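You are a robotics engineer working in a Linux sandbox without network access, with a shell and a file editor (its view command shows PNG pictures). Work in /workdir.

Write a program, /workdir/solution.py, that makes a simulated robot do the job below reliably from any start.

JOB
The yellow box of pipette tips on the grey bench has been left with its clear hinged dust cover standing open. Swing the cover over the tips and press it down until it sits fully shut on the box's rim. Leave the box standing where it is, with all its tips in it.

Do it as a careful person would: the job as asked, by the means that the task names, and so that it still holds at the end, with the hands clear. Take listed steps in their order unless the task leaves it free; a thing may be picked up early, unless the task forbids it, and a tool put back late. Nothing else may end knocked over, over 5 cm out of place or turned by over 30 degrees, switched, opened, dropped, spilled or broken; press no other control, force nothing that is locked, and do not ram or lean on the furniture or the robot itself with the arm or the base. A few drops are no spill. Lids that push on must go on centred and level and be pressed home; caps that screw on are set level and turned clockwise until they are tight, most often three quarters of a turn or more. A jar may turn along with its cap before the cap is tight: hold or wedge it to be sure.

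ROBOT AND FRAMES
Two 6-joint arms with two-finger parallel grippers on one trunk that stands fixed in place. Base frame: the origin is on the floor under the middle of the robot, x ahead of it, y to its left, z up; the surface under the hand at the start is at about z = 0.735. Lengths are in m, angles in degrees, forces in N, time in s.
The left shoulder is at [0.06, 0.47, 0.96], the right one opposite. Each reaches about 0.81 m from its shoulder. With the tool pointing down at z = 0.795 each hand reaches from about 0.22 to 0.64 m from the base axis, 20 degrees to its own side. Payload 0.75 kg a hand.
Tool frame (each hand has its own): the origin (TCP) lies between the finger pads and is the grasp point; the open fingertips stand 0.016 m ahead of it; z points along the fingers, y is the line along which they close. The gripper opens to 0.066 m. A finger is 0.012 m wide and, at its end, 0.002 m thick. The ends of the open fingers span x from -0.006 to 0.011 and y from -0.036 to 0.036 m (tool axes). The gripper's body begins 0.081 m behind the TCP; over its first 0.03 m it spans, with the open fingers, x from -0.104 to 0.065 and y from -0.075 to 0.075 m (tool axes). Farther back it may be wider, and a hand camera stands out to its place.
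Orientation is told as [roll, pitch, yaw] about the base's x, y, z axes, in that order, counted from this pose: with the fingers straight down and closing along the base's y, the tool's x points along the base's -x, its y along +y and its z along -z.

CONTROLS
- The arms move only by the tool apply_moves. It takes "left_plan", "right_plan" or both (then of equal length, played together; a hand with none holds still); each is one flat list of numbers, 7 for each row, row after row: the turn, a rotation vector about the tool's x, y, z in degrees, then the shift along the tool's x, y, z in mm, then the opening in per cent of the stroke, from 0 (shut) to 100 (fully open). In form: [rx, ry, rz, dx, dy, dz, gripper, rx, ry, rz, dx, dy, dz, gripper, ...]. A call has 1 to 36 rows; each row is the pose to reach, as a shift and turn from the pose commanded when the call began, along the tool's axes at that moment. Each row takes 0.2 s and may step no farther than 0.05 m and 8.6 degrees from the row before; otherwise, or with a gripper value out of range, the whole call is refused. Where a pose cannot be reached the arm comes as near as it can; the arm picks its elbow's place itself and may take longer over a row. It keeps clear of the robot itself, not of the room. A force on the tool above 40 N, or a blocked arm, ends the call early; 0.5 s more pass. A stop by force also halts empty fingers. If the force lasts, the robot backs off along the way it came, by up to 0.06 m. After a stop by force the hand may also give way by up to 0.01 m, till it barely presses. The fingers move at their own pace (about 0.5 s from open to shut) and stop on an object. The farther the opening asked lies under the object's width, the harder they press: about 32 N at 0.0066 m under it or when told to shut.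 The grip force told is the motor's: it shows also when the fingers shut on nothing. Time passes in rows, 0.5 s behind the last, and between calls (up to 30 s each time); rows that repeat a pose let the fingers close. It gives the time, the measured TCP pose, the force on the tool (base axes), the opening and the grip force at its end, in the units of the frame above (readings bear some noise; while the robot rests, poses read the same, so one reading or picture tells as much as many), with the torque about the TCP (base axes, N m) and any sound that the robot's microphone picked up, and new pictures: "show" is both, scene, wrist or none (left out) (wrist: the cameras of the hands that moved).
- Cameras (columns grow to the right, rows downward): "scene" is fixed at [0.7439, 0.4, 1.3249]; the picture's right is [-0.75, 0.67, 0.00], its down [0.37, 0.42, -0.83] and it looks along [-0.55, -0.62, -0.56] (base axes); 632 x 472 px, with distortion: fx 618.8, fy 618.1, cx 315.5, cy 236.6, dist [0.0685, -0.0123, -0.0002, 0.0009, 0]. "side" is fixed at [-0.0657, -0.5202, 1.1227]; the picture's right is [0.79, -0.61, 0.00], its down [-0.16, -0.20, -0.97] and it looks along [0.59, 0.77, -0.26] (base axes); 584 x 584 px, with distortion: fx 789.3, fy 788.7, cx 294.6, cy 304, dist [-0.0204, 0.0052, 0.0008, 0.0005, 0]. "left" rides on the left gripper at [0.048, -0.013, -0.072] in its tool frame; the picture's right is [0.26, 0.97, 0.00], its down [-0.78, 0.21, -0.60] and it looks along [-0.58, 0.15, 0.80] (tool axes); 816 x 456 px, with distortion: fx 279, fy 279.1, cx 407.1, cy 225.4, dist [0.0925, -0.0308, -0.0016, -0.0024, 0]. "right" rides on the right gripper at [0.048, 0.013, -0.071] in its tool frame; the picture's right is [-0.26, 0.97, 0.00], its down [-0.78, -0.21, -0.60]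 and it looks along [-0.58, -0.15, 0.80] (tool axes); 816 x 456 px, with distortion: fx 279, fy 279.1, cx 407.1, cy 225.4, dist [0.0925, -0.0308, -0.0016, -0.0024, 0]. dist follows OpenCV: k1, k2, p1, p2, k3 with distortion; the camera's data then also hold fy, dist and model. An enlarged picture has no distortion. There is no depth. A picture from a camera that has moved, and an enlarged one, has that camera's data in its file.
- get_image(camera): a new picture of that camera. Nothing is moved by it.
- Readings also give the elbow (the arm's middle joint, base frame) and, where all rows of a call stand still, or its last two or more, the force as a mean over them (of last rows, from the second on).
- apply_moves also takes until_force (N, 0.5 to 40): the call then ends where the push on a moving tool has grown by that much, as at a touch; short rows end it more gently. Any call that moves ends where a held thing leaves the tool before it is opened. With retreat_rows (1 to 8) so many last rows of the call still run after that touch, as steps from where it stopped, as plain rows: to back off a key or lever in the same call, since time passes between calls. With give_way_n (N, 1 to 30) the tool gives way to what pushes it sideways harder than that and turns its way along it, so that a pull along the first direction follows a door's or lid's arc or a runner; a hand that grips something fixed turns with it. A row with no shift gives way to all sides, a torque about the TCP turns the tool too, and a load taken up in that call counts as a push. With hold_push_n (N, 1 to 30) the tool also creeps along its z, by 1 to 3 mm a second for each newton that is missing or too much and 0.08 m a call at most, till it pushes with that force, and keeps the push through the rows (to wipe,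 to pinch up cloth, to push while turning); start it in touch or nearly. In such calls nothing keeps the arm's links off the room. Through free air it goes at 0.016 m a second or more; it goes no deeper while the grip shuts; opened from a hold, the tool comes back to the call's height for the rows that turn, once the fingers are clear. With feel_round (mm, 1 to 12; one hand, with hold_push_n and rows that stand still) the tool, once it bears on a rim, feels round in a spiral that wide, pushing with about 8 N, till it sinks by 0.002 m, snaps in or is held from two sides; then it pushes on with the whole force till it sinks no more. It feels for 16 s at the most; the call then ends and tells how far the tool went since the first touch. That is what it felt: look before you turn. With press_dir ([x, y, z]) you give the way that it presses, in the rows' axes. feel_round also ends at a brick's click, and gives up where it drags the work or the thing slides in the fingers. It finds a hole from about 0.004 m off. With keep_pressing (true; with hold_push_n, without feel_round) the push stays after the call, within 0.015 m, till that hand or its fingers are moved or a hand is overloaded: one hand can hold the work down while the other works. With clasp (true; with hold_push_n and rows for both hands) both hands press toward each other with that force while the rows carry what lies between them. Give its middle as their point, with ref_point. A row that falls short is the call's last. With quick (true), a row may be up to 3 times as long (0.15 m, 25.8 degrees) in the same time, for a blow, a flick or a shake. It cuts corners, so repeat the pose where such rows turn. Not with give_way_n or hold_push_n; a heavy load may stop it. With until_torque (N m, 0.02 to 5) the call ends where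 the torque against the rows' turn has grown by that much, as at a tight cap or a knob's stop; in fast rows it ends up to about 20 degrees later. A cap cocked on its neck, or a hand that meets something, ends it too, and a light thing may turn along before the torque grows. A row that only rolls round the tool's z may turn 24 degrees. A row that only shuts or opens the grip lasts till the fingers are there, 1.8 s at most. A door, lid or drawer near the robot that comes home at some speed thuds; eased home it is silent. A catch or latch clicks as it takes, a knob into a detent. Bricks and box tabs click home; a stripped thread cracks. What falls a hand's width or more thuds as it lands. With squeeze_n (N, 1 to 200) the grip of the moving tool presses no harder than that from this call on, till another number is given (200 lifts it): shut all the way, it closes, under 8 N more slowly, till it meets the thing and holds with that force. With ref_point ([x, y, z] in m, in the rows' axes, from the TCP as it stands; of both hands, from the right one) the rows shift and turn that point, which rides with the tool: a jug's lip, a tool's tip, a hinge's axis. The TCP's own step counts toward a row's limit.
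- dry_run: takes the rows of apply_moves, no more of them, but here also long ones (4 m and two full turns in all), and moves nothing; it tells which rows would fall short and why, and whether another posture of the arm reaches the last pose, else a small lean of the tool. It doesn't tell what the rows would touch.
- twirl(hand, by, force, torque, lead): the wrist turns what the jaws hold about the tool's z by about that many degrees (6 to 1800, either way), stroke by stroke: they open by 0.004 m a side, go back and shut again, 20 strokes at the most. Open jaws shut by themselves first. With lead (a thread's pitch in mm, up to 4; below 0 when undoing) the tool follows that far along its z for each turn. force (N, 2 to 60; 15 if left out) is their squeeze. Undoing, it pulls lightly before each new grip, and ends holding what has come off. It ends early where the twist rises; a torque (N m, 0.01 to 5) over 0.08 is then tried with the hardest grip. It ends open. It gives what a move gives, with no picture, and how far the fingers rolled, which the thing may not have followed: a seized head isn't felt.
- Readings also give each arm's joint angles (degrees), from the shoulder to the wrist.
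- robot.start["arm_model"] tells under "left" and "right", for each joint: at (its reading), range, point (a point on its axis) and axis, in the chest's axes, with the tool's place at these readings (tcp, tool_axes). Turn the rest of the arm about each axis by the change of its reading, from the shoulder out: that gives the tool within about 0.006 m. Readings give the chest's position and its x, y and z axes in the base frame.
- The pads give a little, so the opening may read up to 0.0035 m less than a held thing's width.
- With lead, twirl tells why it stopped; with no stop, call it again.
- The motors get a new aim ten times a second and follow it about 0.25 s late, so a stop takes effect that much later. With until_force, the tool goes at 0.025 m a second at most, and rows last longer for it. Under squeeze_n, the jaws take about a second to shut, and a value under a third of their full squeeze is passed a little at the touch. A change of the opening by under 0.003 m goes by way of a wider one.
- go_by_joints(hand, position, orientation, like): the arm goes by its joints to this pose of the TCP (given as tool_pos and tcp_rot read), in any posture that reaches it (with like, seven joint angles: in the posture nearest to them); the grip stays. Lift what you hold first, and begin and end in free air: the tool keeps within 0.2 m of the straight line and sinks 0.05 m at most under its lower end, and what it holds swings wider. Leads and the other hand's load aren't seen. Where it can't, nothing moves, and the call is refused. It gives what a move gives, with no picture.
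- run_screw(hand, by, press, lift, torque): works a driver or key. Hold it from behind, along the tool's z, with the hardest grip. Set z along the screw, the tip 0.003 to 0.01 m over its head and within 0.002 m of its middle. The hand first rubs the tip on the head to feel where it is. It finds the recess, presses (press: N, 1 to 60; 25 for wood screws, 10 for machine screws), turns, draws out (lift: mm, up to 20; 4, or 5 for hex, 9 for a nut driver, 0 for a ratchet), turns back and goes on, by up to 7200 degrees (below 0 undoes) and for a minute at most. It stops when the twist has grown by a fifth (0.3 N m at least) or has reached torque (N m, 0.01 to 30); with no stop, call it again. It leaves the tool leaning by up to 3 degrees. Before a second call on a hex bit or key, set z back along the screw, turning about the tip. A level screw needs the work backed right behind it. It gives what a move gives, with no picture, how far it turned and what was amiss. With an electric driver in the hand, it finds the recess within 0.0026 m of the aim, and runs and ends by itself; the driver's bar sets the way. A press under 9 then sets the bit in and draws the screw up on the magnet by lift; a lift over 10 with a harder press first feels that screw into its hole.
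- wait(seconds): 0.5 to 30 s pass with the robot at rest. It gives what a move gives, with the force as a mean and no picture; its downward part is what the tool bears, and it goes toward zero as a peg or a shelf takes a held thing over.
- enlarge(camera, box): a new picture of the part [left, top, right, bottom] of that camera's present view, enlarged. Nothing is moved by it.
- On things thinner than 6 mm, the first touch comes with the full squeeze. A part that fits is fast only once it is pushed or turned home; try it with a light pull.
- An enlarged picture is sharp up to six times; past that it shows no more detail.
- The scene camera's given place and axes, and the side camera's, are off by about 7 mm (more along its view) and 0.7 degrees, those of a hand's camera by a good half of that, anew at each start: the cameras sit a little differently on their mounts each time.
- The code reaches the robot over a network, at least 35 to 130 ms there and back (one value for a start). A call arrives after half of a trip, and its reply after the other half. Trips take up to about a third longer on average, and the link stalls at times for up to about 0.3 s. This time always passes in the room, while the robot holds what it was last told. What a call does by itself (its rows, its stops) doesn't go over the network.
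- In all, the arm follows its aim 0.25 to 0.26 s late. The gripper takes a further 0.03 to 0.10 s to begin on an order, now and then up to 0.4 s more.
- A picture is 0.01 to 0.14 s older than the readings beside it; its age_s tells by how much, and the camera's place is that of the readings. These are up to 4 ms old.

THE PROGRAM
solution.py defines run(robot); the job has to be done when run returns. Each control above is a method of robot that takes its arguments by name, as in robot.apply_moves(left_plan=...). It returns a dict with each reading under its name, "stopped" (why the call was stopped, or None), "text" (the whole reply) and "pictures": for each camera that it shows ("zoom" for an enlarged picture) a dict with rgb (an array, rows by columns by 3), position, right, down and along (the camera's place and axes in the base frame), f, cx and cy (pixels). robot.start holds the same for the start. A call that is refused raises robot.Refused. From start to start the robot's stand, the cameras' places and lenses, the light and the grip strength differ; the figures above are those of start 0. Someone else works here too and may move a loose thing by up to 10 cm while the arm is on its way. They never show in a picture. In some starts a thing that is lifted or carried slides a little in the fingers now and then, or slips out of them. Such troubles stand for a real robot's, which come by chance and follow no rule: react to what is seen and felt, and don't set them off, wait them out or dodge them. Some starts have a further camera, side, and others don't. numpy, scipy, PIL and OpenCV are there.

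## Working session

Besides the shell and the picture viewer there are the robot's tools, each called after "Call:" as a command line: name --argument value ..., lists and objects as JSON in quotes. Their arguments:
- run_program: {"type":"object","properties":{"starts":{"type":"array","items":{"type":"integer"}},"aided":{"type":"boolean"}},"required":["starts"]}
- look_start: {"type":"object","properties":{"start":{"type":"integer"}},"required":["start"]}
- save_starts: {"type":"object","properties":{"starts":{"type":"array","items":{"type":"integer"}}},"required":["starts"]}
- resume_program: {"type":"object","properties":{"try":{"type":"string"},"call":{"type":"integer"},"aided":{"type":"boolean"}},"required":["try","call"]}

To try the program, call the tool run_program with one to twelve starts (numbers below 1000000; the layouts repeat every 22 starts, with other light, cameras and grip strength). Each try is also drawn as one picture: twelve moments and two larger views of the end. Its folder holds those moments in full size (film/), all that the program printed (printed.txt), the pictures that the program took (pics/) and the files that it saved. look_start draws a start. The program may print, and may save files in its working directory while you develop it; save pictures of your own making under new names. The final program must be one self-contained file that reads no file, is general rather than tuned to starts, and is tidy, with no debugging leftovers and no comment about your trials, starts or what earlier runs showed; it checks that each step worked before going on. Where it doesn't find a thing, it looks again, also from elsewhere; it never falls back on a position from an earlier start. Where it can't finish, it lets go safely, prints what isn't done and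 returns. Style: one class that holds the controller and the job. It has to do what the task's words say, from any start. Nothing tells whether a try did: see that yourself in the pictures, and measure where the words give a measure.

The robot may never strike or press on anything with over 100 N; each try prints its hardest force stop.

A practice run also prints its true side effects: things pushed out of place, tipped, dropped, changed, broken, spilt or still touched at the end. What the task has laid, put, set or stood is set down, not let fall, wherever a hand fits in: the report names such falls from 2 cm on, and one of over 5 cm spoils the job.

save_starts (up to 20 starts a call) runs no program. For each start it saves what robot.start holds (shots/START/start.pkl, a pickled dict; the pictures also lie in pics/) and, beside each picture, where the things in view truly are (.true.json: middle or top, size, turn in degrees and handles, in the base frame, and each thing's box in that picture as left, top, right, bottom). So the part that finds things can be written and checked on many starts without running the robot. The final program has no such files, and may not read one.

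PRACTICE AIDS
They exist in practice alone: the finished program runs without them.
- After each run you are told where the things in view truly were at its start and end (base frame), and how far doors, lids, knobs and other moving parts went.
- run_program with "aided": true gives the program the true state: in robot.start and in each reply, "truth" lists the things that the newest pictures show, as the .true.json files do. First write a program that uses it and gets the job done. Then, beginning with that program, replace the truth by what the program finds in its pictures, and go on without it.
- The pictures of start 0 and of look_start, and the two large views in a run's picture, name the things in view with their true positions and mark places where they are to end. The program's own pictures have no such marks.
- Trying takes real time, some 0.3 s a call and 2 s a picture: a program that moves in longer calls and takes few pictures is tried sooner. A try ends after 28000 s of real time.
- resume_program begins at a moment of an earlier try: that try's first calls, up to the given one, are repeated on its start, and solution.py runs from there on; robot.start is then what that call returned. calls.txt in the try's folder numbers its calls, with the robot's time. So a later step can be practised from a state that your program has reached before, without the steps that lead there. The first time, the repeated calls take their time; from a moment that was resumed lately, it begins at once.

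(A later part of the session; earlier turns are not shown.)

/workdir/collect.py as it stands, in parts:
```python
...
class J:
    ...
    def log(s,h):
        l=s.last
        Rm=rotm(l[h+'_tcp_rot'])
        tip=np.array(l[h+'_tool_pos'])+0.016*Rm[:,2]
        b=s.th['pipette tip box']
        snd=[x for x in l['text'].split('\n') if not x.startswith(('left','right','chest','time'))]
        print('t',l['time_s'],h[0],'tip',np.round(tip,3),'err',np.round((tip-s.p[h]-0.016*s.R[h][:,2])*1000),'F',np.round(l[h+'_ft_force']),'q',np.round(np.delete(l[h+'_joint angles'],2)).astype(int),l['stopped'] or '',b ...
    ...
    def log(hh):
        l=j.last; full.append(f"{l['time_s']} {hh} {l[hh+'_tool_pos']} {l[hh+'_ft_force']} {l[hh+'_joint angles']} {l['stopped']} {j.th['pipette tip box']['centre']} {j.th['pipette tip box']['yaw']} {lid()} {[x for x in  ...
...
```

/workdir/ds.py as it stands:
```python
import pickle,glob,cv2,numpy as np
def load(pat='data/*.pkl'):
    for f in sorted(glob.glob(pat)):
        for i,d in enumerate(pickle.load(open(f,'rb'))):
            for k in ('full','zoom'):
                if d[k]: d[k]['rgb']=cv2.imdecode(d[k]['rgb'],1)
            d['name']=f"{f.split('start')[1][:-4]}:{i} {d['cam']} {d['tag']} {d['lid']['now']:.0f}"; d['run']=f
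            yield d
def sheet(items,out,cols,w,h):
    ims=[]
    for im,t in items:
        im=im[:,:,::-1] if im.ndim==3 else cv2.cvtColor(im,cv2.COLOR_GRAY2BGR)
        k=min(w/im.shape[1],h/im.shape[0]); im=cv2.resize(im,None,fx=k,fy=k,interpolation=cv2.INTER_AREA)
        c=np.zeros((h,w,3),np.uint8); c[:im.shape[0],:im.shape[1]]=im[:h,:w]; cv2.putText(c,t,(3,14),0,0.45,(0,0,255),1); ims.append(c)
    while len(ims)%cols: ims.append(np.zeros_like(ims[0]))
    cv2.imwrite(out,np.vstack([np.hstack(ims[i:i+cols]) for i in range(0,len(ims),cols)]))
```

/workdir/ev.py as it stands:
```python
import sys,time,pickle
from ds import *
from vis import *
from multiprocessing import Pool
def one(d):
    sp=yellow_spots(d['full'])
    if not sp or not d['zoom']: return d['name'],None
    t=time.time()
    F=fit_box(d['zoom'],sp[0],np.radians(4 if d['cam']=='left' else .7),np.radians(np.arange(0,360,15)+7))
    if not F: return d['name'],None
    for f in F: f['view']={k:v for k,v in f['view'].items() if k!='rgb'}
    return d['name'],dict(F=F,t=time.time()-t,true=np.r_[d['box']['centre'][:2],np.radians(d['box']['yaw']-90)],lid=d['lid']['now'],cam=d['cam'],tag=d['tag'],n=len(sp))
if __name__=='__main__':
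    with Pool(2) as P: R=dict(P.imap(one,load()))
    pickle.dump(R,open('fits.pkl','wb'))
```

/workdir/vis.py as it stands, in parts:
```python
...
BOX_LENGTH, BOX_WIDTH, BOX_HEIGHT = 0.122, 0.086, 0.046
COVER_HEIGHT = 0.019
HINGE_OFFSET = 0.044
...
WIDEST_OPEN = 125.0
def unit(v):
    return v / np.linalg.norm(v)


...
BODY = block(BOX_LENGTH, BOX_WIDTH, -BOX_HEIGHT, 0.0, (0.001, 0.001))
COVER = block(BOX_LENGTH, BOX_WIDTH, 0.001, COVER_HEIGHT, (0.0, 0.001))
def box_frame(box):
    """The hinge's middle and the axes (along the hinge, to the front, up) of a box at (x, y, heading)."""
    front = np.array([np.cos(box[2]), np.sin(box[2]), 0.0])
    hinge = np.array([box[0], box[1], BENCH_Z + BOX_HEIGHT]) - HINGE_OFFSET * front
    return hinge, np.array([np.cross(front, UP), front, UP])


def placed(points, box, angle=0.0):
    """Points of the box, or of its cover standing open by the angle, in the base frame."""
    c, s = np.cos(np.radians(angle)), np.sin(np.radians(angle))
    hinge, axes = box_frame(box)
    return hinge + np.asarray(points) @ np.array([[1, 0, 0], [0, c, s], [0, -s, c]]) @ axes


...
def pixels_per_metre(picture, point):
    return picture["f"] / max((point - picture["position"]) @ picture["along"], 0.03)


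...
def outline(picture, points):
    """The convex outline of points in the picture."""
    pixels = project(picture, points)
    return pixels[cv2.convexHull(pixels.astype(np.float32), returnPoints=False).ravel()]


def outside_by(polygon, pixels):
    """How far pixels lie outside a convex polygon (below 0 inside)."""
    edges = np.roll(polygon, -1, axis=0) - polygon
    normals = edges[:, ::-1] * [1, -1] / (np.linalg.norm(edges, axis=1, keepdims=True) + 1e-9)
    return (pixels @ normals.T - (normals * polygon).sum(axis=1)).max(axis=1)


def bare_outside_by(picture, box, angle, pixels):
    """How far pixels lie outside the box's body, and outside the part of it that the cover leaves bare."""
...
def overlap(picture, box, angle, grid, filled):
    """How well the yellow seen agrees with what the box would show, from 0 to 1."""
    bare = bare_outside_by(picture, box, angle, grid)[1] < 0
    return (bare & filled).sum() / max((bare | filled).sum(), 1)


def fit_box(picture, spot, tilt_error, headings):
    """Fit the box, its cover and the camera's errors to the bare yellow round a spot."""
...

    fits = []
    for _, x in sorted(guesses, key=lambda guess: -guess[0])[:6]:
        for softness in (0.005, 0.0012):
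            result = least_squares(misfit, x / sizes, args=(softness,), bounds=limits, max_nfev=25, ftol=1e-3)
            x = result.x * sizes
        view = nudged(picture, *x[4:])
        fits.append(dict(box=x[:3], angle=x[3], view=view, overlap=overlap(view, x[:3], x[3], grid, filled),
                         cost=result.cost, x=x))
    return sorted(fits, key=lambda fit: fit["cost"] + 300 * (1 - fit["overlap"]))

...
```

View /workdir/m.png

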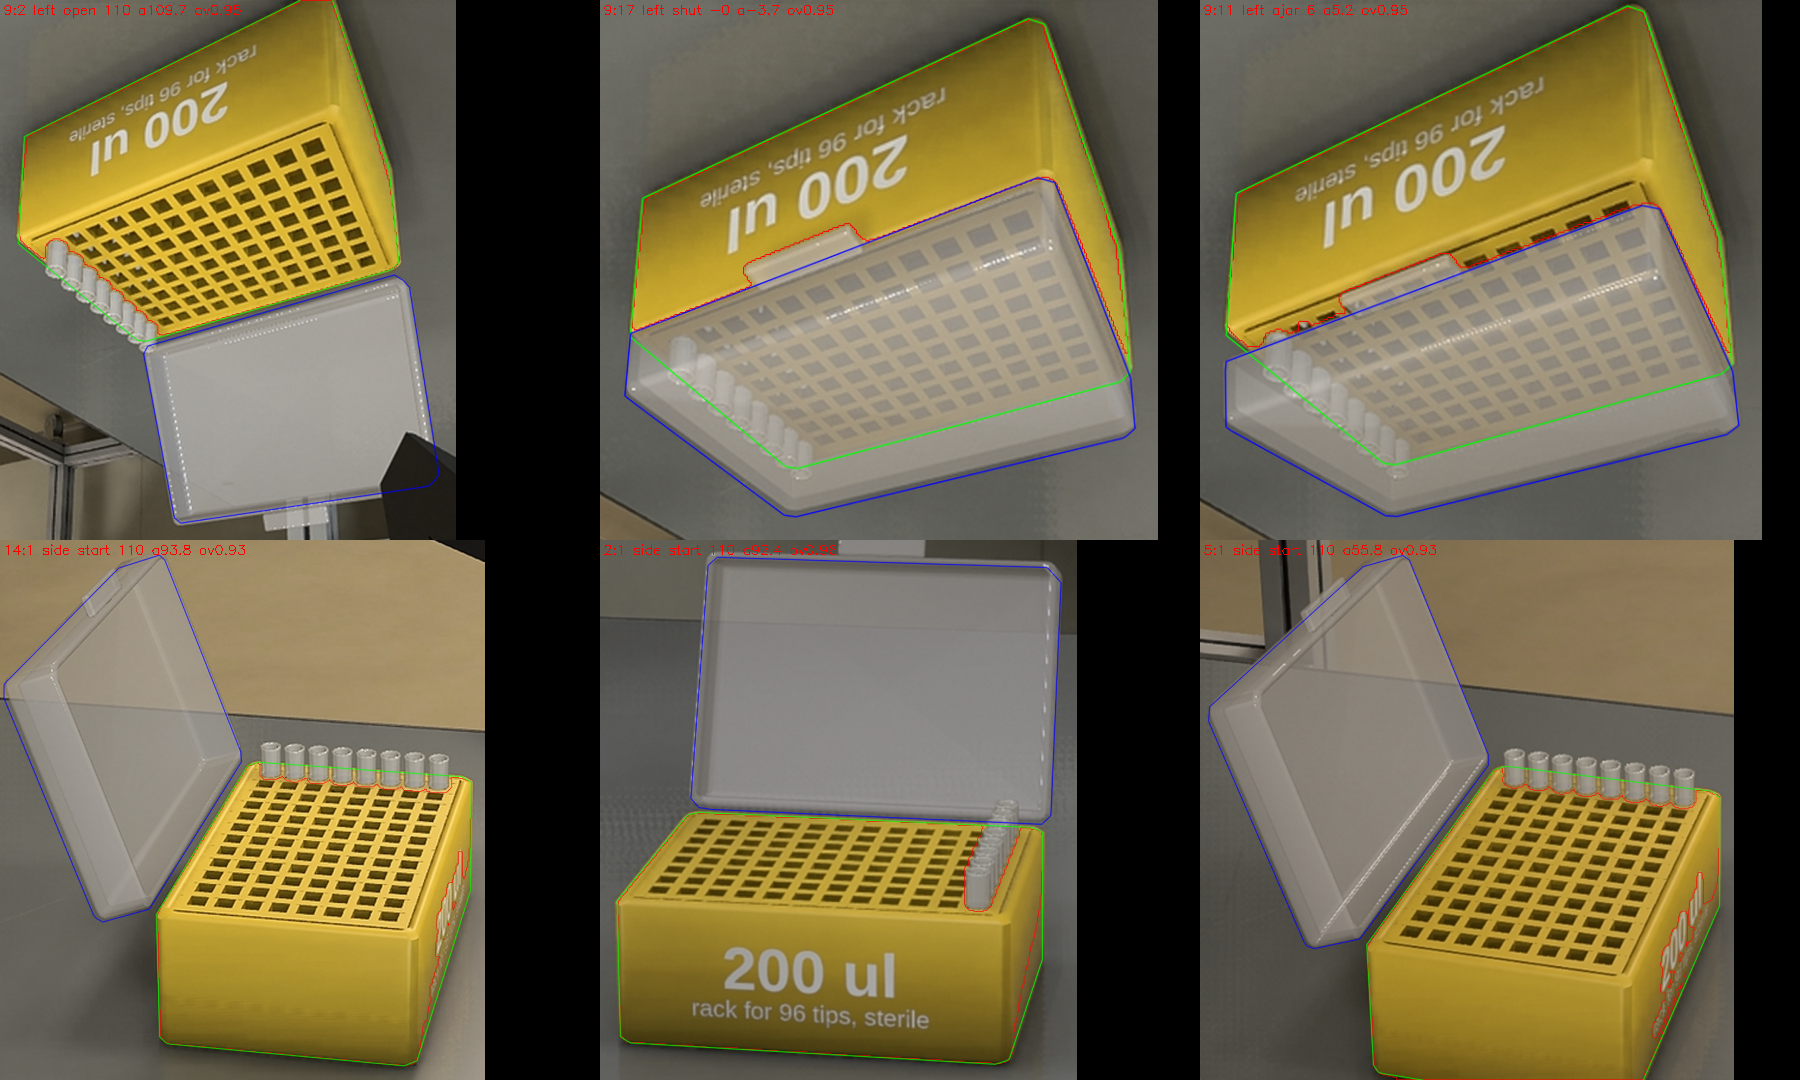

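```bash
cd /workdir; python3 - <<'E'
s=open('vis.py').read()
s=s.replace('''    bare = bare_outside_by(picture, box, angle, grid)[1] < 0
    return (bare & filled).sum() / max((bare | filled).sum(), 1)
''','''    body, bare = np.array(bare_outside_by(picture, box, angle, grid)) < 0
    shows_through = (filled & body & ~bare).sum()
    return (bare & filled).sum() / max((bare | filled).sum() - 0.6 * shows_through, 1)
''')
s=s.replace('''cost=result.cost, x=x))''','''cost=result.cost, x=x, grid=grid, filled=filled))''')
s=s.replace('COVER_HEIGHT = 0.019','COVER_HEIGHT = 0.0185')
s+='''
ANGLES = np.arange(0.0, WIDEST_OPEN + 1, 1.5)


def cover_scores(fit):
    """How well each hinge side (as fitted, or opposite) and each of ANGLES explains the picture."""
    view = fit["view"]
    scale = pixels_per_metre(view, box_frame(fit["box"])[0])
    grey = cv2.GaussianBlur(view["rgb"].astype(np.float32).mean(axis=2), (0, 0), max(1.0, 0.0005 * scale))
    grey = np.log(grey + 20)
    body = outline(view, placed(BODY, fit["box"]))
    along = np.linspace(0.08, 0.92, 14)[:, None]
    across = np.arange(-3, 3.1, 0.5)[:, None, None] * 0.001 * scale
    scores = np.zeros((2, len(ANGLES)))
    for side in range(2):
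        box = fit["box"] + [0, 0, side * np.pi]
        for i, angle in enumerate(ANGLES):
            corners = outline(view, placed(COVER, box, angle))
            for a, b in zip(corners, np.roll(corners, -1, axis=0)):
                length = np.linalg.norm(b - a) / scale
                if length < 0.008:
                    continue
                pixels = a + along * (b - a)
                pixels = pixels[(outside_by(body, pixels) > 0.004 * scale)
                                & ((pixels > 0) & (pixels < grey.shape[::-1])).all(axis=1)]
                if len(pixels) < 4:
                    continue
                strip = pixels + across * unit((b - a)[::-1] * [1, -1])
                strip = map_coordinates(grey, [strip[..., 1], strip[..., 0]], order=1, mode="nearest")
                step = np.abs(np.median(strip[3:] - strip[:-3], axis=1))
                step = (step * np.hanning(len(step) + 4)[2:-2]).max()
                scores[side, i] += length * len(pixels) / len(along) / 0.3 * (np.tanh(step / 0.05) - 0.3)
            scores[side, i] += 3 * overlap(view, box, angle, fit["grid"], fit["filled"])
    return scores
'''
open('vis.py','w').write(s)
s=open('ev.py').read()
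s=s.replace("    for f in F: f['view']","""    T=np.radians(d['box']['yaw']-90)
    G=fit_box(d['zoom'],sp[0],np.radians(4 if d['cam']=='left' else .7),[T+.05])
    sc=cover_scores(F[0]); sg=cover_scores(G[0])
    for f in F+G: del f['grid'],f['filled']
    for f in F+G: f['view']""").replace("dict(F=F,","dict(F=F,G=G,sc=sc,sg=sg,")
open('ev.py','w').write(s)
E
cat > ev3.py <<'E'
import pickle,numpy as np
from vis import ANGLES
R={k:v for k,v in pickle.load(open('fits.pkl','rb')).items() if v}
print('side/angle, global fit, open lid')
o=[]
for k,v in R.items():
    if v['tag'] not in('start','open'): continue
    f=v['F'][0]; sc=v['sc']; flip=np.cos(f['box'][2]-v['true'][2])<0
    if flip: sc=sc[::-1]
    o.append(f"{k.split()[0]}{v['cam'][:2]} {f['overlap']:.2f} {ANGLES[sc[0].argmax()]:.0f} m{sc[0].max()-sc[1].max():.2f}")
print(' | '.join(o))
print('tracking')
for cam in ('left','s'):
  o=[]
  for k,v in R.items():
    if not v['cam'].startswith(cam): continue
    g=v['G'][0]; a=ANGLES[v['sg'][0].argmax()]; e=g['box']-v['true']
    if cam=='left' and v['lid']<60: o.append((v['lid'],f"{v['lid']:.1f}:{g['angle']:.1f}/{a:.0f}"))
    elif (abs(a-v['lid'])>4 or np.hypot(*e[:2])>.025) and g['overlap']>.8: o.append((v['lid'],f"[{k} {g['overlap']:.2f} {a:.0f} e{np.hypot(*e[:2])*1000:.0f}]"))
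  print(cam,*[x for _,x in sorted(o)])
print('low',[f"{k} {v['G'][0]['overlap']:.2f} e{np.hypot(*(v['G'][0]['box']-v['true'])[:2])*1000:.0f}" for k,v in R.items() if v['G'][0]['overlap']<=.85])
E
export OMP_NUM_THREADS=1 OPENBLAS_NUM_THREADS=1; time python3 ev.py; python3 ev3.py
```

```text
side/angle, global fit, open lid
1:0sc 0.94 106 m0.97 | 1:1si 0.93 110 m0.64 | 1:2le 0.95 106 m1.49 | 11:0sc 0.94 110 m0.79 | 11:1si 0.94 111 m0.51 | 11:2le 0.95 105 m1.53 | 14:0sc 0.95 110 m1.00 | 14:1si 0.93 111 m0.56 | 14:2le 0.95 106 m1.51 | 2:0sc 0.92 111 m0.56 | 2:1si 0.96 104 m1.12 | 2:2le 0.95 106 m1.50 | 20:0sc 0.94 110 m1.07 | 20:1si 0.96 106 m1.11 | 20:2le 0.95 106 m1.47 | 3:0sc 0.91 110 m0.71 | 3:1si 0.88 112 m1.02 | 3:2le 0.95 106 m1.51 | 4:0sc 0.93 110 m0.59 | 4:1si 0.77 111 m0.63 | 4:2le 0.95 106 m1.51 | 5:0sc 0.90 110 m1.29 | 5:1si 0.93 111 m0.67 | 5:2le 0.95 106 m1.50 | 6:0sc 0.88 110 m1.58 | 6:1si 0.96 111 m0.69 | 6:2le 0.95 106 m1.51 | 7:0sc 0.85 110 m1.48 | 7:1si 0.95 111 m0.64 | 7:2le 0.95 106 m1.52 | 8:0sc 0.92 110 m0.71 | 8:1si 0.85 111 m1.07 | 8:2le 0.95 106 m1.52 | 9:0sc 0.91 108 m0.72 | 9:1si 0.99 111 m0.66 | 9:2le 0.95 108 m1.51
tracking
left -0.0:-0.2/0 -0.0:-0.3/0 -0.0:-0.3/0 -0.0:-0.4/0 -0.0:-0.4/0 -0.0:-0.6/0 -0.0:-0.6/0 -0.0:-0.6/0 -0.0:-0.7/0 -0.0:-0.8/0 -0.0:-0.8/0 -0.0:-0.8/0 -0.0:-0.9/0 -0.0:-0.9/0 -0.0:-1.2/0 -0.0:-1.2/0 0.0:-0.5/0 0.5:-0.3/0 0.5:-0.3/0 1.3:0.7/0 2.8:2.9/3 2.8:3.1/3 2.9:2.5/2 3.4:3.4/2 4.4:4.4/3 4.7:4.6/3 4.7:4.7/3 5.4:4.7/4 5.8:5.2/4 8.7:7.9/6 8.9:8.7/8 9.1:8.6/8 9.5:9.4/8 9.9:9.6/9 10.2:9.7/9 13.7:13.4/12 23.3:22.6/22 25.2:25.2/24 32.5:31.2/32 34.7:30.8/34 36.1:31.7/36 39.1:31.4/39 40.6:31.2/40 41.1:44.4/40 43.8:31.4/44 48.2:31.1/48 50.7:76.5/50 51.1:31.0/52 [2:2 left open 110 0.95 105 e7] [2:5 left behind 110 0.95 105 e8]
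s [4:12 scene ajar 0 0.88 76 e126] [4:15 scene shut -0 0.84 76 e125] [5:15 scene shut -0 0.96 10 e19] [14:9 scene ajar 9 0.92 3 e7] [4:10 side ajar 14 0.97 9 e7] [11:6 scene mid 25 0.94 21 e18] [4:7 side mid 41 0.96 0 e7] [6:6 scene mid 48 0.95 58 e8] [20:4 side behind 110 0.96 105 e16] [2:1 side start 110 0.96 104 e22] [2:4 side behind 110 0.96 104 e22]
low ['1:9 scene ajar 5 0.72 e7', '1:12 scene ajar 5 0.72 e7', '1:15 scene shut -0 0.69 e6', '3:4 side behind 110 0.83 e8', '4:1 side start 110 0.77 e3', '4:4 side behind 110 0.77 e2', '4:15 scene shut -0 0.84 e125', '5:6 scene mid 32 0.02 e9', '7:3 scene behind 110 0.54 e90', '8:1 side start 110 0.85 e13', '8:4 side behind 110 0.51 e9', '9:7 side mid 36 0.77 e11', '9:12 scene ajar 1 0.70 e15']
real	4m39.265s
user	9m0.476s
sys	0m6.027s
```

```bash
cd /workdir; ls -la; cat vis.py
```

```text
total 19136
drwxr-xr-x  7 agent agent    4096 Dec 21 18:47 .
drwxr-xr-x 22 root  root     4096 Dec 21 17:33 ..
-rw-r--r--  1 agent agent    1240 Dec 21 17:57 camerr.py
-rw-r--r--  1 agent agent     884 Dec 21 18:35 col.py
-rw-r--r--  1 agent agent    6299 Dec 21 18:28 collect.py
drwxr-xr-x  2 agent agent    4096 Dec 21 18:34 data
-rw-r--r--  1 agent agent     928 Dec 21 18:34 ds.py
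-rw-r--r--  1 agent agent     936 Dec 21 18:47 ev.py
-rw-r--r--  1 agent agent    1025 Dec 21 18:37 ev2.py
-rw-r--r--  1 agent agent    1118 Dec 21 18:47 ev3.py
-rw-r--r--  1 agent agent    1801 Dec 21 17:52 exp_head.py
-rw-r--r--  1 agent agent 1659555 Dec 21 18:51 fits.pkl
-rw-r--r--  1 agent agent    3014 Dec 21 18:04 head2.py
-rw-r--r--  1 agent agent    1547 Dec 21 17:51 kin.py
-rw-r--r--  1 agent agent 2083366 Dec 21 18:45 m.png
-rw-r--r--  1 agent agent 1854128 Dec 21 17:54 m2.png
-rw-r--r--  1 agent agent 3523626 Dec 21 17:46 m_left.png
-rw-r--r--  1 agent agent 3550061 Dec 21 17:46 m_right.png
-rw-r--r--  1 agent agent 3370720 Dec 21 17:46 m_scene.png
-rw-r--r--  1 agent agent 3434026 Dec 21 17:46 m_side.png
-rw-r--r--  1 agent agent     614 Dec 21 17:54 mont.py
-rw-r--r--  1 agent agent    1084 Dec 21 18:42 ov.py
drwxr-xr-x  2 agent agent    4096 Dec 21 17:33 pics
drwxr-xr-x 19 agent agent    4096 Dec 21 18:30 runs
drwxr-xr-x 42 agent agent    4096 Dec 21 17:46 shots
-rw-r--r--  1 agent agent    6299 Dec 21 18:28 solution.py
drwxr-xr-x  3 agent agent    4096 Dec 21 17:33 start0
-rw-r--r--  1 agent agent     666 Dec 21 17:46 tab.py
-rw-r--r--  1 agent agent   10688 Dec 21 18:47 vis.py
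import cv2
import numpy as np
from scipy.ndimage import map_coordinates
from scipy.optimize import least_squares
from scipy.spatial.transform import Rotation

UP = np.array([0.0, 0.0, 1.0])
BENCH_Z = 0.735
BOX_LENGTH, BOX_WIDTH, BOX_HEIGHT = 0.122, 0.086, 0.046
COVER_HEIGHT = 0.0185
HINGE_OFFSET = 0.044
CORNER = 0.003
WIDEST_OPEN = 125.0


def unit(v):
    return v / np.linalg.norm(v)


def block(length, width, bottom, top, bevel):
    """Corners of a round-edged block over the box's middle, as (along the hinge, to the front, up) from the hinge."""
    corners = []
    for z, inset in ((bottom, bevel[0]), (bottom + bevel[0], 0), (top - bevel[1], 0), (top, bevel[1])):
        a, b = length / 2 - inset, width / 2 - inset
        corners += [(sa * (a - da), HINGE_OFFSET + sb * (b - db), z)
                    for sa in (-1, 1) for sb in (-1, 1) for da, db in ((CORNER, 0), (0, CORNER))]
    return np.unique(corners, axis=0)


BODY = block(BOX_LENGTH, BOX_WIDTH, -BOX_HEIGHT, 0.0, (0.001, 0.001))
COVER = block(BOX_LENGTH, BOX_WIDTH, 0.001, COVER_HEIGHT, (0.0, 0.001))


def box_frame(box):
    """The hinge's middle and the axes (along the hinge, to the front, up) of a box at (x, y, heading)."""
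    front = np.array([np.cos(box[2]), np.sin(box[2]), 0.0])
    hinge = np.array([box[0], box[1], BENCH_Z + BOX_HEIGHT]) - HINGE_OFFSET * front
    return hinge, np.array([np.cross(front, UP), front, UP])


def placed(points, box, angle=0.0):
    """Points of the box, or of its cover standing open by the angle, in the base frame."""
    c, s = np.cos(np.radians(angle)), np.sin(np.radians(angle))
    hinge, axes = box_frame(box)
    return hinge + np.asarray(points) @ np.array([[1, 0, 0], [0, c, s], [0, -s, c]]) @ axes


def camera_axes(picture):
    return np.array([picture["right"], picture["down"], picture["along"]])


def project(picture, points):
    local = (np.asarray(points) - picture["position"]) @ camera_axes(picture).T
    return picture["f"] * local[..., :2] / local[..., 2:] + [picture["cx"], picture["cy"]]


def ground_point(picture, pixel, z):
    """Where the ray through a pixel comes down to the height z, or None."""
    flat = (np.asarray(pixel, float) - [picture["cx"], picture["cy"]]) / picture["f"]
    if picture.get("dist") is not None:
        flat = cv2.undistortPoints(flat.reshape(1, 1, 2), np.eye(3), np.asarray(picture["dist"], float)).ravel()
    ray = unit(np.r_[flat, 1.0] @ camera_axes(picture))
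    if ray[2] > -0.1:
        return None
    return picture["position"] + ray * (z - picture["position"][2]) / ray[2]


def pixels_per_metre(picture, point):
    return picture["f"] / max((point - picture["position"]) @ picture["along"], 0.03)


def bare_yellow(rgb):
    """Mask of the yellow plastic in plain view; seen through the cover it is paler and is left out."""
    hsv = cv2.cvtColor(cv2.GaussianBlur(rgb.astype(np.float32) / 255, (0, 0), 1.0), cv2.COLOR_RGB2HSV)
    hue, saturation, value = cv2.split(hsv)
    yellow = (hue > 34) & (hue < 64) & (value > 0.12)
    vivid = saturation[yellow & (saturation > 0.6) & (value > 0.25)]
    if vivid.size < 50:
        return np.zeros(hue.shape, np.uint8)
    mask = (yellow & (saturation > 0.76 * np.percentile(vivid, 70))).astype(np.uint8)
    return cv2.morphologyEx(mask, cv2.MORPH_CLOSE, np.ones((3, 3), np.uint8))


def yellow_spots(picture):
    """Places in front of the robot where a yellow patch of about the box's size shows, largest first."""
    count, _, stats, middles = cv2.connectedComponentsWithStats(bare_yellow(picture["rgb"]))
    spots = []
    for i in range(1, count):
        point = ground_point(picture, middles[i], BENCH_Z + 0.7 * BOX_HEIGHT)
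        if point is None or point[0] < 0.15 or np.hypot(*point[:2]) > 0.9:
            continue
        area = stats[i, cv2.CC_STAT_AREA] / pixels_per_metre(picture, point) ** 2
        if 0.001 < area < 0.03:
            spots.append((area, point))
    return [point for _, point in sorted(spots, key=lambda spot: -spot[0])]


def outline(picture, points):
    """The convex outline of points in the picture."""
    pixels = project(picture, points)
    return pixels[cv2.convexHull(pixels.astype(np.float32), returnPoints=False).ravel()]


def outside_by(polygon, pixels):
    """How far pixels lie outside a convex polygon (below 0 inside)."""
    edges = np.roll(polygon, -1, axis=0) - polygon
    normals = edges[:, ::-1] * [1, -1] / (np.linalg.norm(edges, axis=1, keepdims=True) + 1e-9)
    return (pixels @ normals.T - (normals * polygon).sum(axis=1)).max(axis=1)


def bare_outside_by(picture, box, angle, pixels):
    """How far pixels lie outside the box's body, and outside the part of it that the cover leaves bare."""
    body = outside_by(outline(picture, placed(BODY, box)), pixels)
    hinge, axes = box_frame(box)
    if angle > 90 and (picture["position"] - hinge) @ axes[1] > 0:
        return body, body
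    return body, np.maximum(body, -outside_by(outline(picture, placed(COVER, box, angle)), pixels))


def nudged(picture, rise, tilt_x, tilt_y):
    """The picture with its camera's place corrected."""
    right, down, along = camera_axes(picture) @ Rotation.from_rotvec([tilt_x, tilt_y, 0]).as_matrix().T
    return dict(picture, position=picture["position"] + rise * UP, right=right, down=down, along=along)


def yellow_patch(picture, spot):
    """The bare yellow round a spot: pixels on its border, a grid of pixels, and which of those it fills."""
    scale = pixels_per_metre(picture, spot)
    mask = bare_yellow(picture["rgb"])
    near = cv2.circle(np.zeros_like(mask), tuple(int(v) for v in project(picture, spot)), int(0.115 * scale), 1, -1)
    gap = max(3, int(0.004 * scale) | 1)
    mask = cv2.morphologyEx(mask & near, cv2.MORPH_CLOSE, np.ones((gap, gap), np.uint8))
    contours = [c for c in cv2.findContours(mask, cv2.RETR_EXTERNAL, cv2.CHAIN_APPROX_NONE)[0]
                if cv2.contourArea(c) > 1e-4 * scale ** 2]
    if not contours:
        return None
    border = np.vstack(contours)[:, 0].astype(float)
    border = border[((border > 1) & (border < np.array(mask.shape[::-1]) - 2)).all(axis=1)]
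    if len(border) < 60:
        return None
    mask = cv2.drawContours(np.zeros_like(mask), contours, -1, 1, -1)
    stride = max(2, int(0.003 * scale))
    grid = np.argwhere(near[::stride, ::stride])[:, ::-1] * stride
    return border[np.linspace(0, len(border) - 1, 200).astype(int)], grid, mask[grid[:, 1], grid[:, 0]] > 0


def overlap(picture, box, angle, grid, filled):
    """How well the yellow seen agrees with what the box would show, from 0 to 1."""
    body, bare = np.array(bare_outside_by(picture, box, angle, grid)) < 0
    shows_through = (filled & body & ~bare).sum()
    return (bare & filled).sum() / max((bare | filled).sum() - 0.6 * shows_through, 1)


def fit_box(picture, spot, tilt_error, headings):
    """Fit the box, its cover and the camera's errors to the bare yellow round a spot."""
    patch = yellow_patch(picture, spot)
    if patch is None:
        return None
    border, grid, filled = patch
    scale = pixels_per_metre(picture, spot)
    target = ground_point(picture, grid[filled].mean(axis=0), spot[2])
    if target is None:
        return None
    guesses = []
    for heading in headings:
        for angle in (2.0, 20.0, 110.0):
            box = np.array([spot[0], spot[1], heading])
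            bare = bare_outside_by(picture, box, angle, grid)[1] < 0
            middle = ground_point(picture, grid[bare].mean(axis=0), spot[2]) if bare.any() else None
            if middle is not None:
                box[:2] += (target - middle)[:2]
                guesses.append((overlap(picture, box, angle, grid, filled), np.r_[box, angle, 0, 0, 0]))
    sizes = np.array([0.01, 0.01, 0.1, 10.0, 0.007, tilt_error, tilt_error])
    limits = np.outer([-np.inf, np.inf], np.ones(7))
    limits[:, 3] = np.array([-4.0, WIDEST_OPEN]) / sizes[3]

    def misfit(p, softness):
        # Tips, print and fingers only hide yellow, so a border inside the outline counts for less than one outside.
        x = p * sizes
        body, bare = (np.array(bare_outside_by(nudged(picture, *x[4:]), x[:3], x[3], border)) + 0.5) / scale
        beyond = np.maximum(body, 0) / softness
        return np.r_[np.tanh(bare / softness), 2 * beyond / (1 + beyond) ** 0.6, PRIOR * p[4:]]

    fits = []
    for _, x in sorted(guesses, key=lambda guess: -guess[0])[:6]:
        for softness in (0.005, 0.0012):
            result = least_squares(misfit, x / sizes, args=(softness,), bounds=limits, max_nfev=25, ftol=1e-3)
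            x = result.x * sizes
        view = nudged(picture, *x[4:])
        fits.append(dict(box=x[:3], angle=x[3], view=view, overlap=overlap(view, x[:3], x[3], grid, filled),
                         cost=result.cost, x=x, grid=grid, filled=filled))
    return sorted(fits, key=lambda fit: fit["cost"] + 300 * (1 - fit["overlap"]))

PRIOR = 1.5

ANGLES = np.arange(0.0, WIDEST_OPEN + 1, 1.5)


def cover_scores(fit):
    """How well each hinge side (as fitted, or opposite) and each of ANGLES explains the picture."""
    view = fit["view"]
    scale = pixels_per_metre(view, box_frame(fit["box"])[0])
    grey = cv2.GaussianBlur(view["rgb"].astype(np.float32).mean(axis=2), (0, 0), max(1.0, 0.0005 * scale))
    grey = np.log(grey + 20)
    body = outline(view, placed(BODY, fit["box"]))
    along = np.linspace(0.08, 0.92, 14)[:, None]
    across = np.arange(-3, 3.1, 0.5)[:, None, None] * 0.001 * scale
    scores = np.zeros((2, len(ANGLES)))
    for side in range(2):
        box = fit["box"] + [0, 0, side * np.pi]
        for i, angle in enumerate(ANGLES):
            corners = outline(view, placed(COVER, box, angle))
            for a, b in zip(corners, np.roll(corners, -1, axis=0)):
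                length = np.linalg.norm(b - a) / scale
                if length < 0.008:
                    continue
                pixels = a + along * (b - a)
                pixels = pixels[(outside_by(body, pixels) > 0.004 * scale)
                                & ((pixels > 0) & (pixels < grey.shape[::-1])).all(axis=1)]
                if len(pixels) < 4:
                    continue
                strip = pixels + across * unit((b - a)[::-1] * [1, -1])
                strip = map_coordinates(grey, [strip[..., 1], strip[..., 0]], order=1, mode="nearest")
                step = np.abs(np.median(strip[3:] - strip[:-3], axis=1))
                step = (step * np.hanning(len(step) + 4)[2:-2]).max()
                scores[side, i] += length * len(pixels) / len(along) / 0.3 * (np.tanh(step / 0.05) - 0.3)
            scores[side, i] += 3 * overlap(view, box, angle, fit["grid"], fit["filled"])
    return scores
```

```bash
cd /workdir; cat collect.py; echo ------; cat head2.py
```

```text
import numpy as np, cv2, pickle, time
from scipy.spatial.transform import Rotation as Rot
R0=np.diag([-1.,1,-1]); up=np.array([0,0,1.])
def rotm(rpy): return Rot.from_euler('xyz',rpy,degrees=True).as_matrix()@R0
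def unit(v): return v/np.linalg.norm(v)
def proj(p,X):
    d=np.array(X)-p['position']; x=d@p['right']/(d@p['along']); y=d@p['down']/(d@p['along'])
    return p['cx']+p['f']*x,p['cy']+p['f']*y
class J:
    def __init__(s,robot):
        s.r=robot; s.last=robot.start; s.th={}; s.note(robot.start)
        s.R={h:rotm(s.last[h+'_tcp_rot']) for h in ('left','right')}; s.p={h:np.array(s.last[h+'_tool_pos']) for h in s.R}; s.g={h:100 for h in s.R}
        s.data=[]
    def note(s,l):
        for t in l.get('truth',[]): s.th[t['name']]=t
    def path(s,h,pts,R=None,g=None,step=0.03,**kw):
        R=s.R[h] if R is None else R
        if g is not None: s.g[h]=g
        rv=Rot.from_matrix(s.R[h].T@R).as_rotvec(degrees=True)
        P=[];q=s.p[h]
        for p in pts:
            p=np.array(p,float)-0.016*R[:,2]
            n=max(1,int(np.ceil(np.linalg.norm(p-q)/step)), int(np.ceil(np.linalg.norm(rv)/8/len(pts))))
            P+=[q+(p-q)*(i+1)/n for i in range(n)]; q=p
        rows=[]
        for i,p in enumerate(P):
            rows+=list(rv*(i+1)/len(P))+list(s.R[h].T@(p-s.p[h])*1000)+[s.g[h]]
        s.last=s.r.apply_moves(**{h+'_plan':[float(x) for x in rows]},**kw)
        s.p[h]=q; s.R[h]=R; s.note(s.last)
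        s.log(h)
    def log(s,h):
        l=s.last
        Rm=rotm(l[h+'_tcp_rot'])
        tip=np.array(l[h+'_tool_pos'])+0.016*Rm[:,2]
        b=s.th['pipette tip box']
        snd=[x for x in l['text'].split('\n') if not x.startswith(('left','right','chest','time'))]
        print('t',l['time_s'],h[0],'tip',np.round(tip,3),'err',np.round((tip-s.p[h]-0.016*s.R[h][:,2])*1000),'F',np.round(l[h+'_ft_force']),'q',np.round(np.delete(l[h+'_joint angles'],2)).astype(int),l['stopped'] or '',b['centre'][:2],b['yaw'],s.th['yellow tip box lid']['now'],snd or '')
    def frame(s):
        c=np.array(s.th['pipette tip box']['centre']); a=np.radians(s.th['pipette tip box']['yaw'])
        ax=-np.array([np.cos(a),np.sin(a),0]); f=np.cross(up,ax)
        return c,c-0.044*f+0.023*up,f,ax
    def snap(s,tag,cams=('scene','side','left')):
        for cam in cams:
            if cam not in s.r.start['pictures']: continue
            r=s.r.get_image(camera=cam); s.note(r); p=r['pictures'][cam]
            c,pv,f,ax=s.frame()
            u,v=proj(p,c+up*0.04); k=p['f']*(0.125 if cam!='left' else 0.15)/np.linalg.norm(c-p['position'])
            H,W=p['rgb'].shape[:2]
            try: z=s.r.enlarge(camera=cam,box=[int(max(0,u-k)),int(max(0,v-k)),int(min(W,u+k)),int(min(H,v+k))])['pictures']['zoom']
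            except s.r.Refused as e: print(e); z=None
            for q in (p,z):
                if q: q['rgb']=cv2.imencode('.png',q['rgb'])[1]
            s.data.append(dict(tag=tag,cam=cam,full=p,zoom=z,box=dict(s.th['pipette tip box']),lid=dict(s.th['yellow tip box lid'])))
def ori(f,ax,lean,az,roll=90):
    t,a=np.radians([lean,az])
    z=np.sin(t)*(np.cos(a)*ax+np.sin(a)*f)-np.cos(t)*up
    y=unit(np.cross(up,z))
    return np.c_[np.cross(y,z),y,z]@Rot.from_euler('z',roll,degrees=True).as_matrix()
def run(robot):
    j=J(robot); rng=np.random.default_rng(int(abs(robot.start['left_tool_pos'][0])*1e4)); h='right'
    full=[]; 
    def log(hh):
        l=j.last; full.append(f"{l['time_s']} {hh} {l[hh+'_tool_pos']} {l[hh+'_ft_force']} {l[hh+'_joint angles']} {l['stopped']} {j.th['pipette tip box']['centre']} {j.th['pipette tip box']['yaw']} {lid()} {[x for x in l['text'].split(chr(10)) if 'heard' in x]}")
    j.log=log
    def lid(): return j.th['yellow tip box lid']['now']
    def tipz(): return (np.array(j.last[h+'_tool_pos'])+0.016*rotm(j.last[h+'_tcp_rot'])[:,2])
    c,pv,f,ax=j.frame(); c0=c
    def st(n): d=j.frame()[0]-c0; return f"{n}[{lid():.0f} {d@f*1000:.0f},{d@ax*1000:.0f},{j.th['pipette tip box']['yaw']+135:.0f}] "
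    j.snap('start',cams=('scene','side'))
    p=robot.start['pictures']['left']; Rt=j.R['left']
    cp=Rt.T@(p['position']-j.p['left']); Rc=Rt.T@np.c_[p['right'],p['down'],p['along']]
    az,el,dist=np.radians(25),np.radians(35),0.27
    d=-(np.cos(el)*(np.cos(az)*f+np.sin(az)*ax)+np.sin(el)*up)
    b=np.radians(20); right=unit(np.cross(up,d)); dn=np.cross(d,right)
    along=np.cos(b)*d+np.sin(b)*dn; Rw=np.c_[right,np.cross(along,right),along]@Rc.T
    j.path('left',[c+up*0.02-d*dist-Rw@cp+0.016*Rw[:,2]],Rw)
    j.snap('open',cams=('left',))
    err=rng.normal(size=3)*[0.008,0.008,0.003]
    o=f'err {err@f*1000:.0f},{err@ax*1000:.0f},{err[2]*1000:.0f} '
    c,pv,f,ax=j.frame(); pv=pv+err
    def tip(th,u=0.07,hh=0.026,off=0.012):
        th=np.radians(th)
        return pv+ax*off+f*(u*np.cos(th)-hh*np.sin(th))+up*(u*np.sin(th)+hh*np.cos(th))
    R=ori(f,ax,46,30,0); s=tip(110,.065,.066)
    j.path(h,[np.r_[s[:2],0.92]],R,g=0,show='scene'); o+=st('hover')
    j.path(h,[s-up*0.012],show='scene')
    j.snap('behind'); o+=st('behind')
    j.path(h,[tip(110,.067,.04)+up*.013]+[tip(a)+up*.013 for a in (110,100,90,80,70)]+[tip(60,.068)+up*.004,tip(50,.066)-up*.004,tip(40,.065)-up*.008],step=.007,show='scene'); o+=st('swung')
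    j.path(h,[tip(50,.065,.07)+up*0.013,tip(50,.065,.07)+up*0.05],show='scene'); o+=st('off')
    R=ori(f,ax,40,20,90)
    j.path(h,[tip(50,.065,.07)+up*0.05],R)
    j.snap('mid')
    c,pv,f,ax=j.frame(); pv=pv+err; th=lid()
    j.path(h,[tip(th,.063,.05,0)-up*.008]+[tip(a,.063,.026,0)-up*.008 for a in np.linspace(th,20,4)],step=.008,show='scene')
    t0=tip(20,.063,.026,0)-up*.008; t0=t0+f*0.008; d=0
    for goal in (rng.uniform(7,16),rng.uniform(2.5,6)):
        while lid()>goal and d<0.05:
            d+=0.002 if lid()<goal+5 else 0.004; j.path(h,[t0-up*d],step=0.001,show='scene')
        o+=st('a'); j.path(h,[t0+up*0.08],show='scene'); o+=st('b')
        j.snap('ajar')
        j.path(h,[t0+up*0.01,t0-up*(d-0.004)],step=0.01,show='scene')
    for k in range(5):
        d+=0.004; j.path(h,[t0-up*d],step=0.001,show='scene')
    o+=f"z {tipz()[2]:.3f} "
    j.path(h,[t0+up*0.08],show='scene')
    j.snap('shut'); o+=st('end')
    print(o,sum('thud' in x for x in full))
    open('log.txt','w').write('\n'.join(full))
    pickle.dump(j.data,open('data.pkl','wb'))
------
import numpy as np, cv2, pickle, time
from scipy.spatial.transform import Rotation as Rot
R0=np.diag([-1.,1,-1]); up=np.array([0,0,1.])
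def rotm(rpy): return Rot.from_euler('xyz',rpy,degrees=True).as_matrix()@R0
def unit(v): return v/np.linalg.norm(v)
def proj(p,X):
    d=np.array(X)-p['position']; x=d@p['right']/(d@p['along']); y=d@p['down']/(d@p['along'])
    return p['cx']+p['f']*x,p['cy']+p['f']*y
class J:
    def __init__(s,robot):
        s.r=robot; s.last=robot.start; s.th={}; s.note(robot.start)
        s.R={h:rotm(s.last[h+'_tcp_rot']) for h in ('left','right')}; s.p={h:np.array(s.last[h+'_tool_pos']) for h in s.R}; s.g={h:100 for h in s.R}
        s.data=[]
    def note(s,l):
        for t in l.get('truth',[]): s.th[t['name']]=t
    def path(s,h,pts,R=None,g=None,step=0.03,**kw):
        R=s.R[h] if R is None else R
        if g is not None: s.g[h]=g
        rv=Rot.from_matrix(s.R[h].T@R).as_rotvec(degrees=True)
        P=[];q=s.p[h]
        for p in pts:
            p=np.array(p,float)-0.016*R[:,2]
            n=max(1,int(np.ceil(np.linalg.norm(p-q)/step)), int(np.ceil(np.linalg.norm(rv)/8/len(pts))))
            P+=[q+(p-q)*(i+1)/n for i in range(n)]; q=p
        rows=[]
        for i,p in enumerate(P):
            rows+=list(rv*(i+1)/len(P))+list(s.R[h].T@(p-s.p[h])*1000)+[s.g[h]]
        s.last=s.r.apply_moves(**{h+'_plan':[float(x) for x in rows]},**kw)
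        s.p[h]=q; s.R[h]=R; s.note(s.last)
        s.log(h)
    def log(s,h):
        l=s.last
        Rm=rotm(l[h+'_tcp_rot'])
        tip=np.array(l[h+'_tool_pos'])+0.016*Rm[:,2]
        b=s.th['pipette tip box']
        snd=[x for x in l['text'].split('\n') if not x.startswith(('left','right','chest','time'))]
        print('t',l['time_s'],h[0],'tip',np.round(tip,3),'err',np.round((tip-s.p[h]-0.016*s.R[h][:,2])*1000),'F',np.round(l[h+'_ft_force']),'q',np.round(np.delete(l[h+'_joint angles'],2)).astype(int),l['stopped'] or '',b['centre'][:2],b['yaw'],s.th['yellow tip box lid']['now'],snd or '')
    def frame(s):
        c=np.array(s.th['pipette tip box']['centre']); a=np.radians(s.th['pipette tip box']['yaw'])
        ax=-np.array([np.cos(a),np.sin(a),0]); f=np.cross(up,ax)
        return c,c-0.044*f+0.023*up,f,ax
    def snap(s,tag,cams=('scene','side','left')):
        for cam in cams:
            if cam not in s.r.start['pictures']: continue
            r=s.r.get_image(camera=cam); s.note(r); p=r['pictures'][cam]
            c,pv,f,ax=s.frame()
            u,v=proj(p,c+up*0.04); k=p['f']*(0.125 if cam!='left' else 0.15)/np.linalg.norm(c-p['position'])
            H,W=p['rgb'].shape[:2]
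            try: z=s.r.enlarge(camera=cam,box=[int(max(0,u-k)),int(max(0,v-k)),int(min(W,u+k)),int(min(H,v+k))])['pictures']['zoom']
            except s.r.Refused as e: print(e); z=None
            for q in (p,z):
                if q: q['rgb']=cv2.imencode('.png',q['rgb'])[1]
            s.data.append(dict(tag=tag,cam=cam,full=p,zoom=z,box=dict(s.th['pipette tip box']),lid=dict(s.th['yellow tip box lid'])))
```

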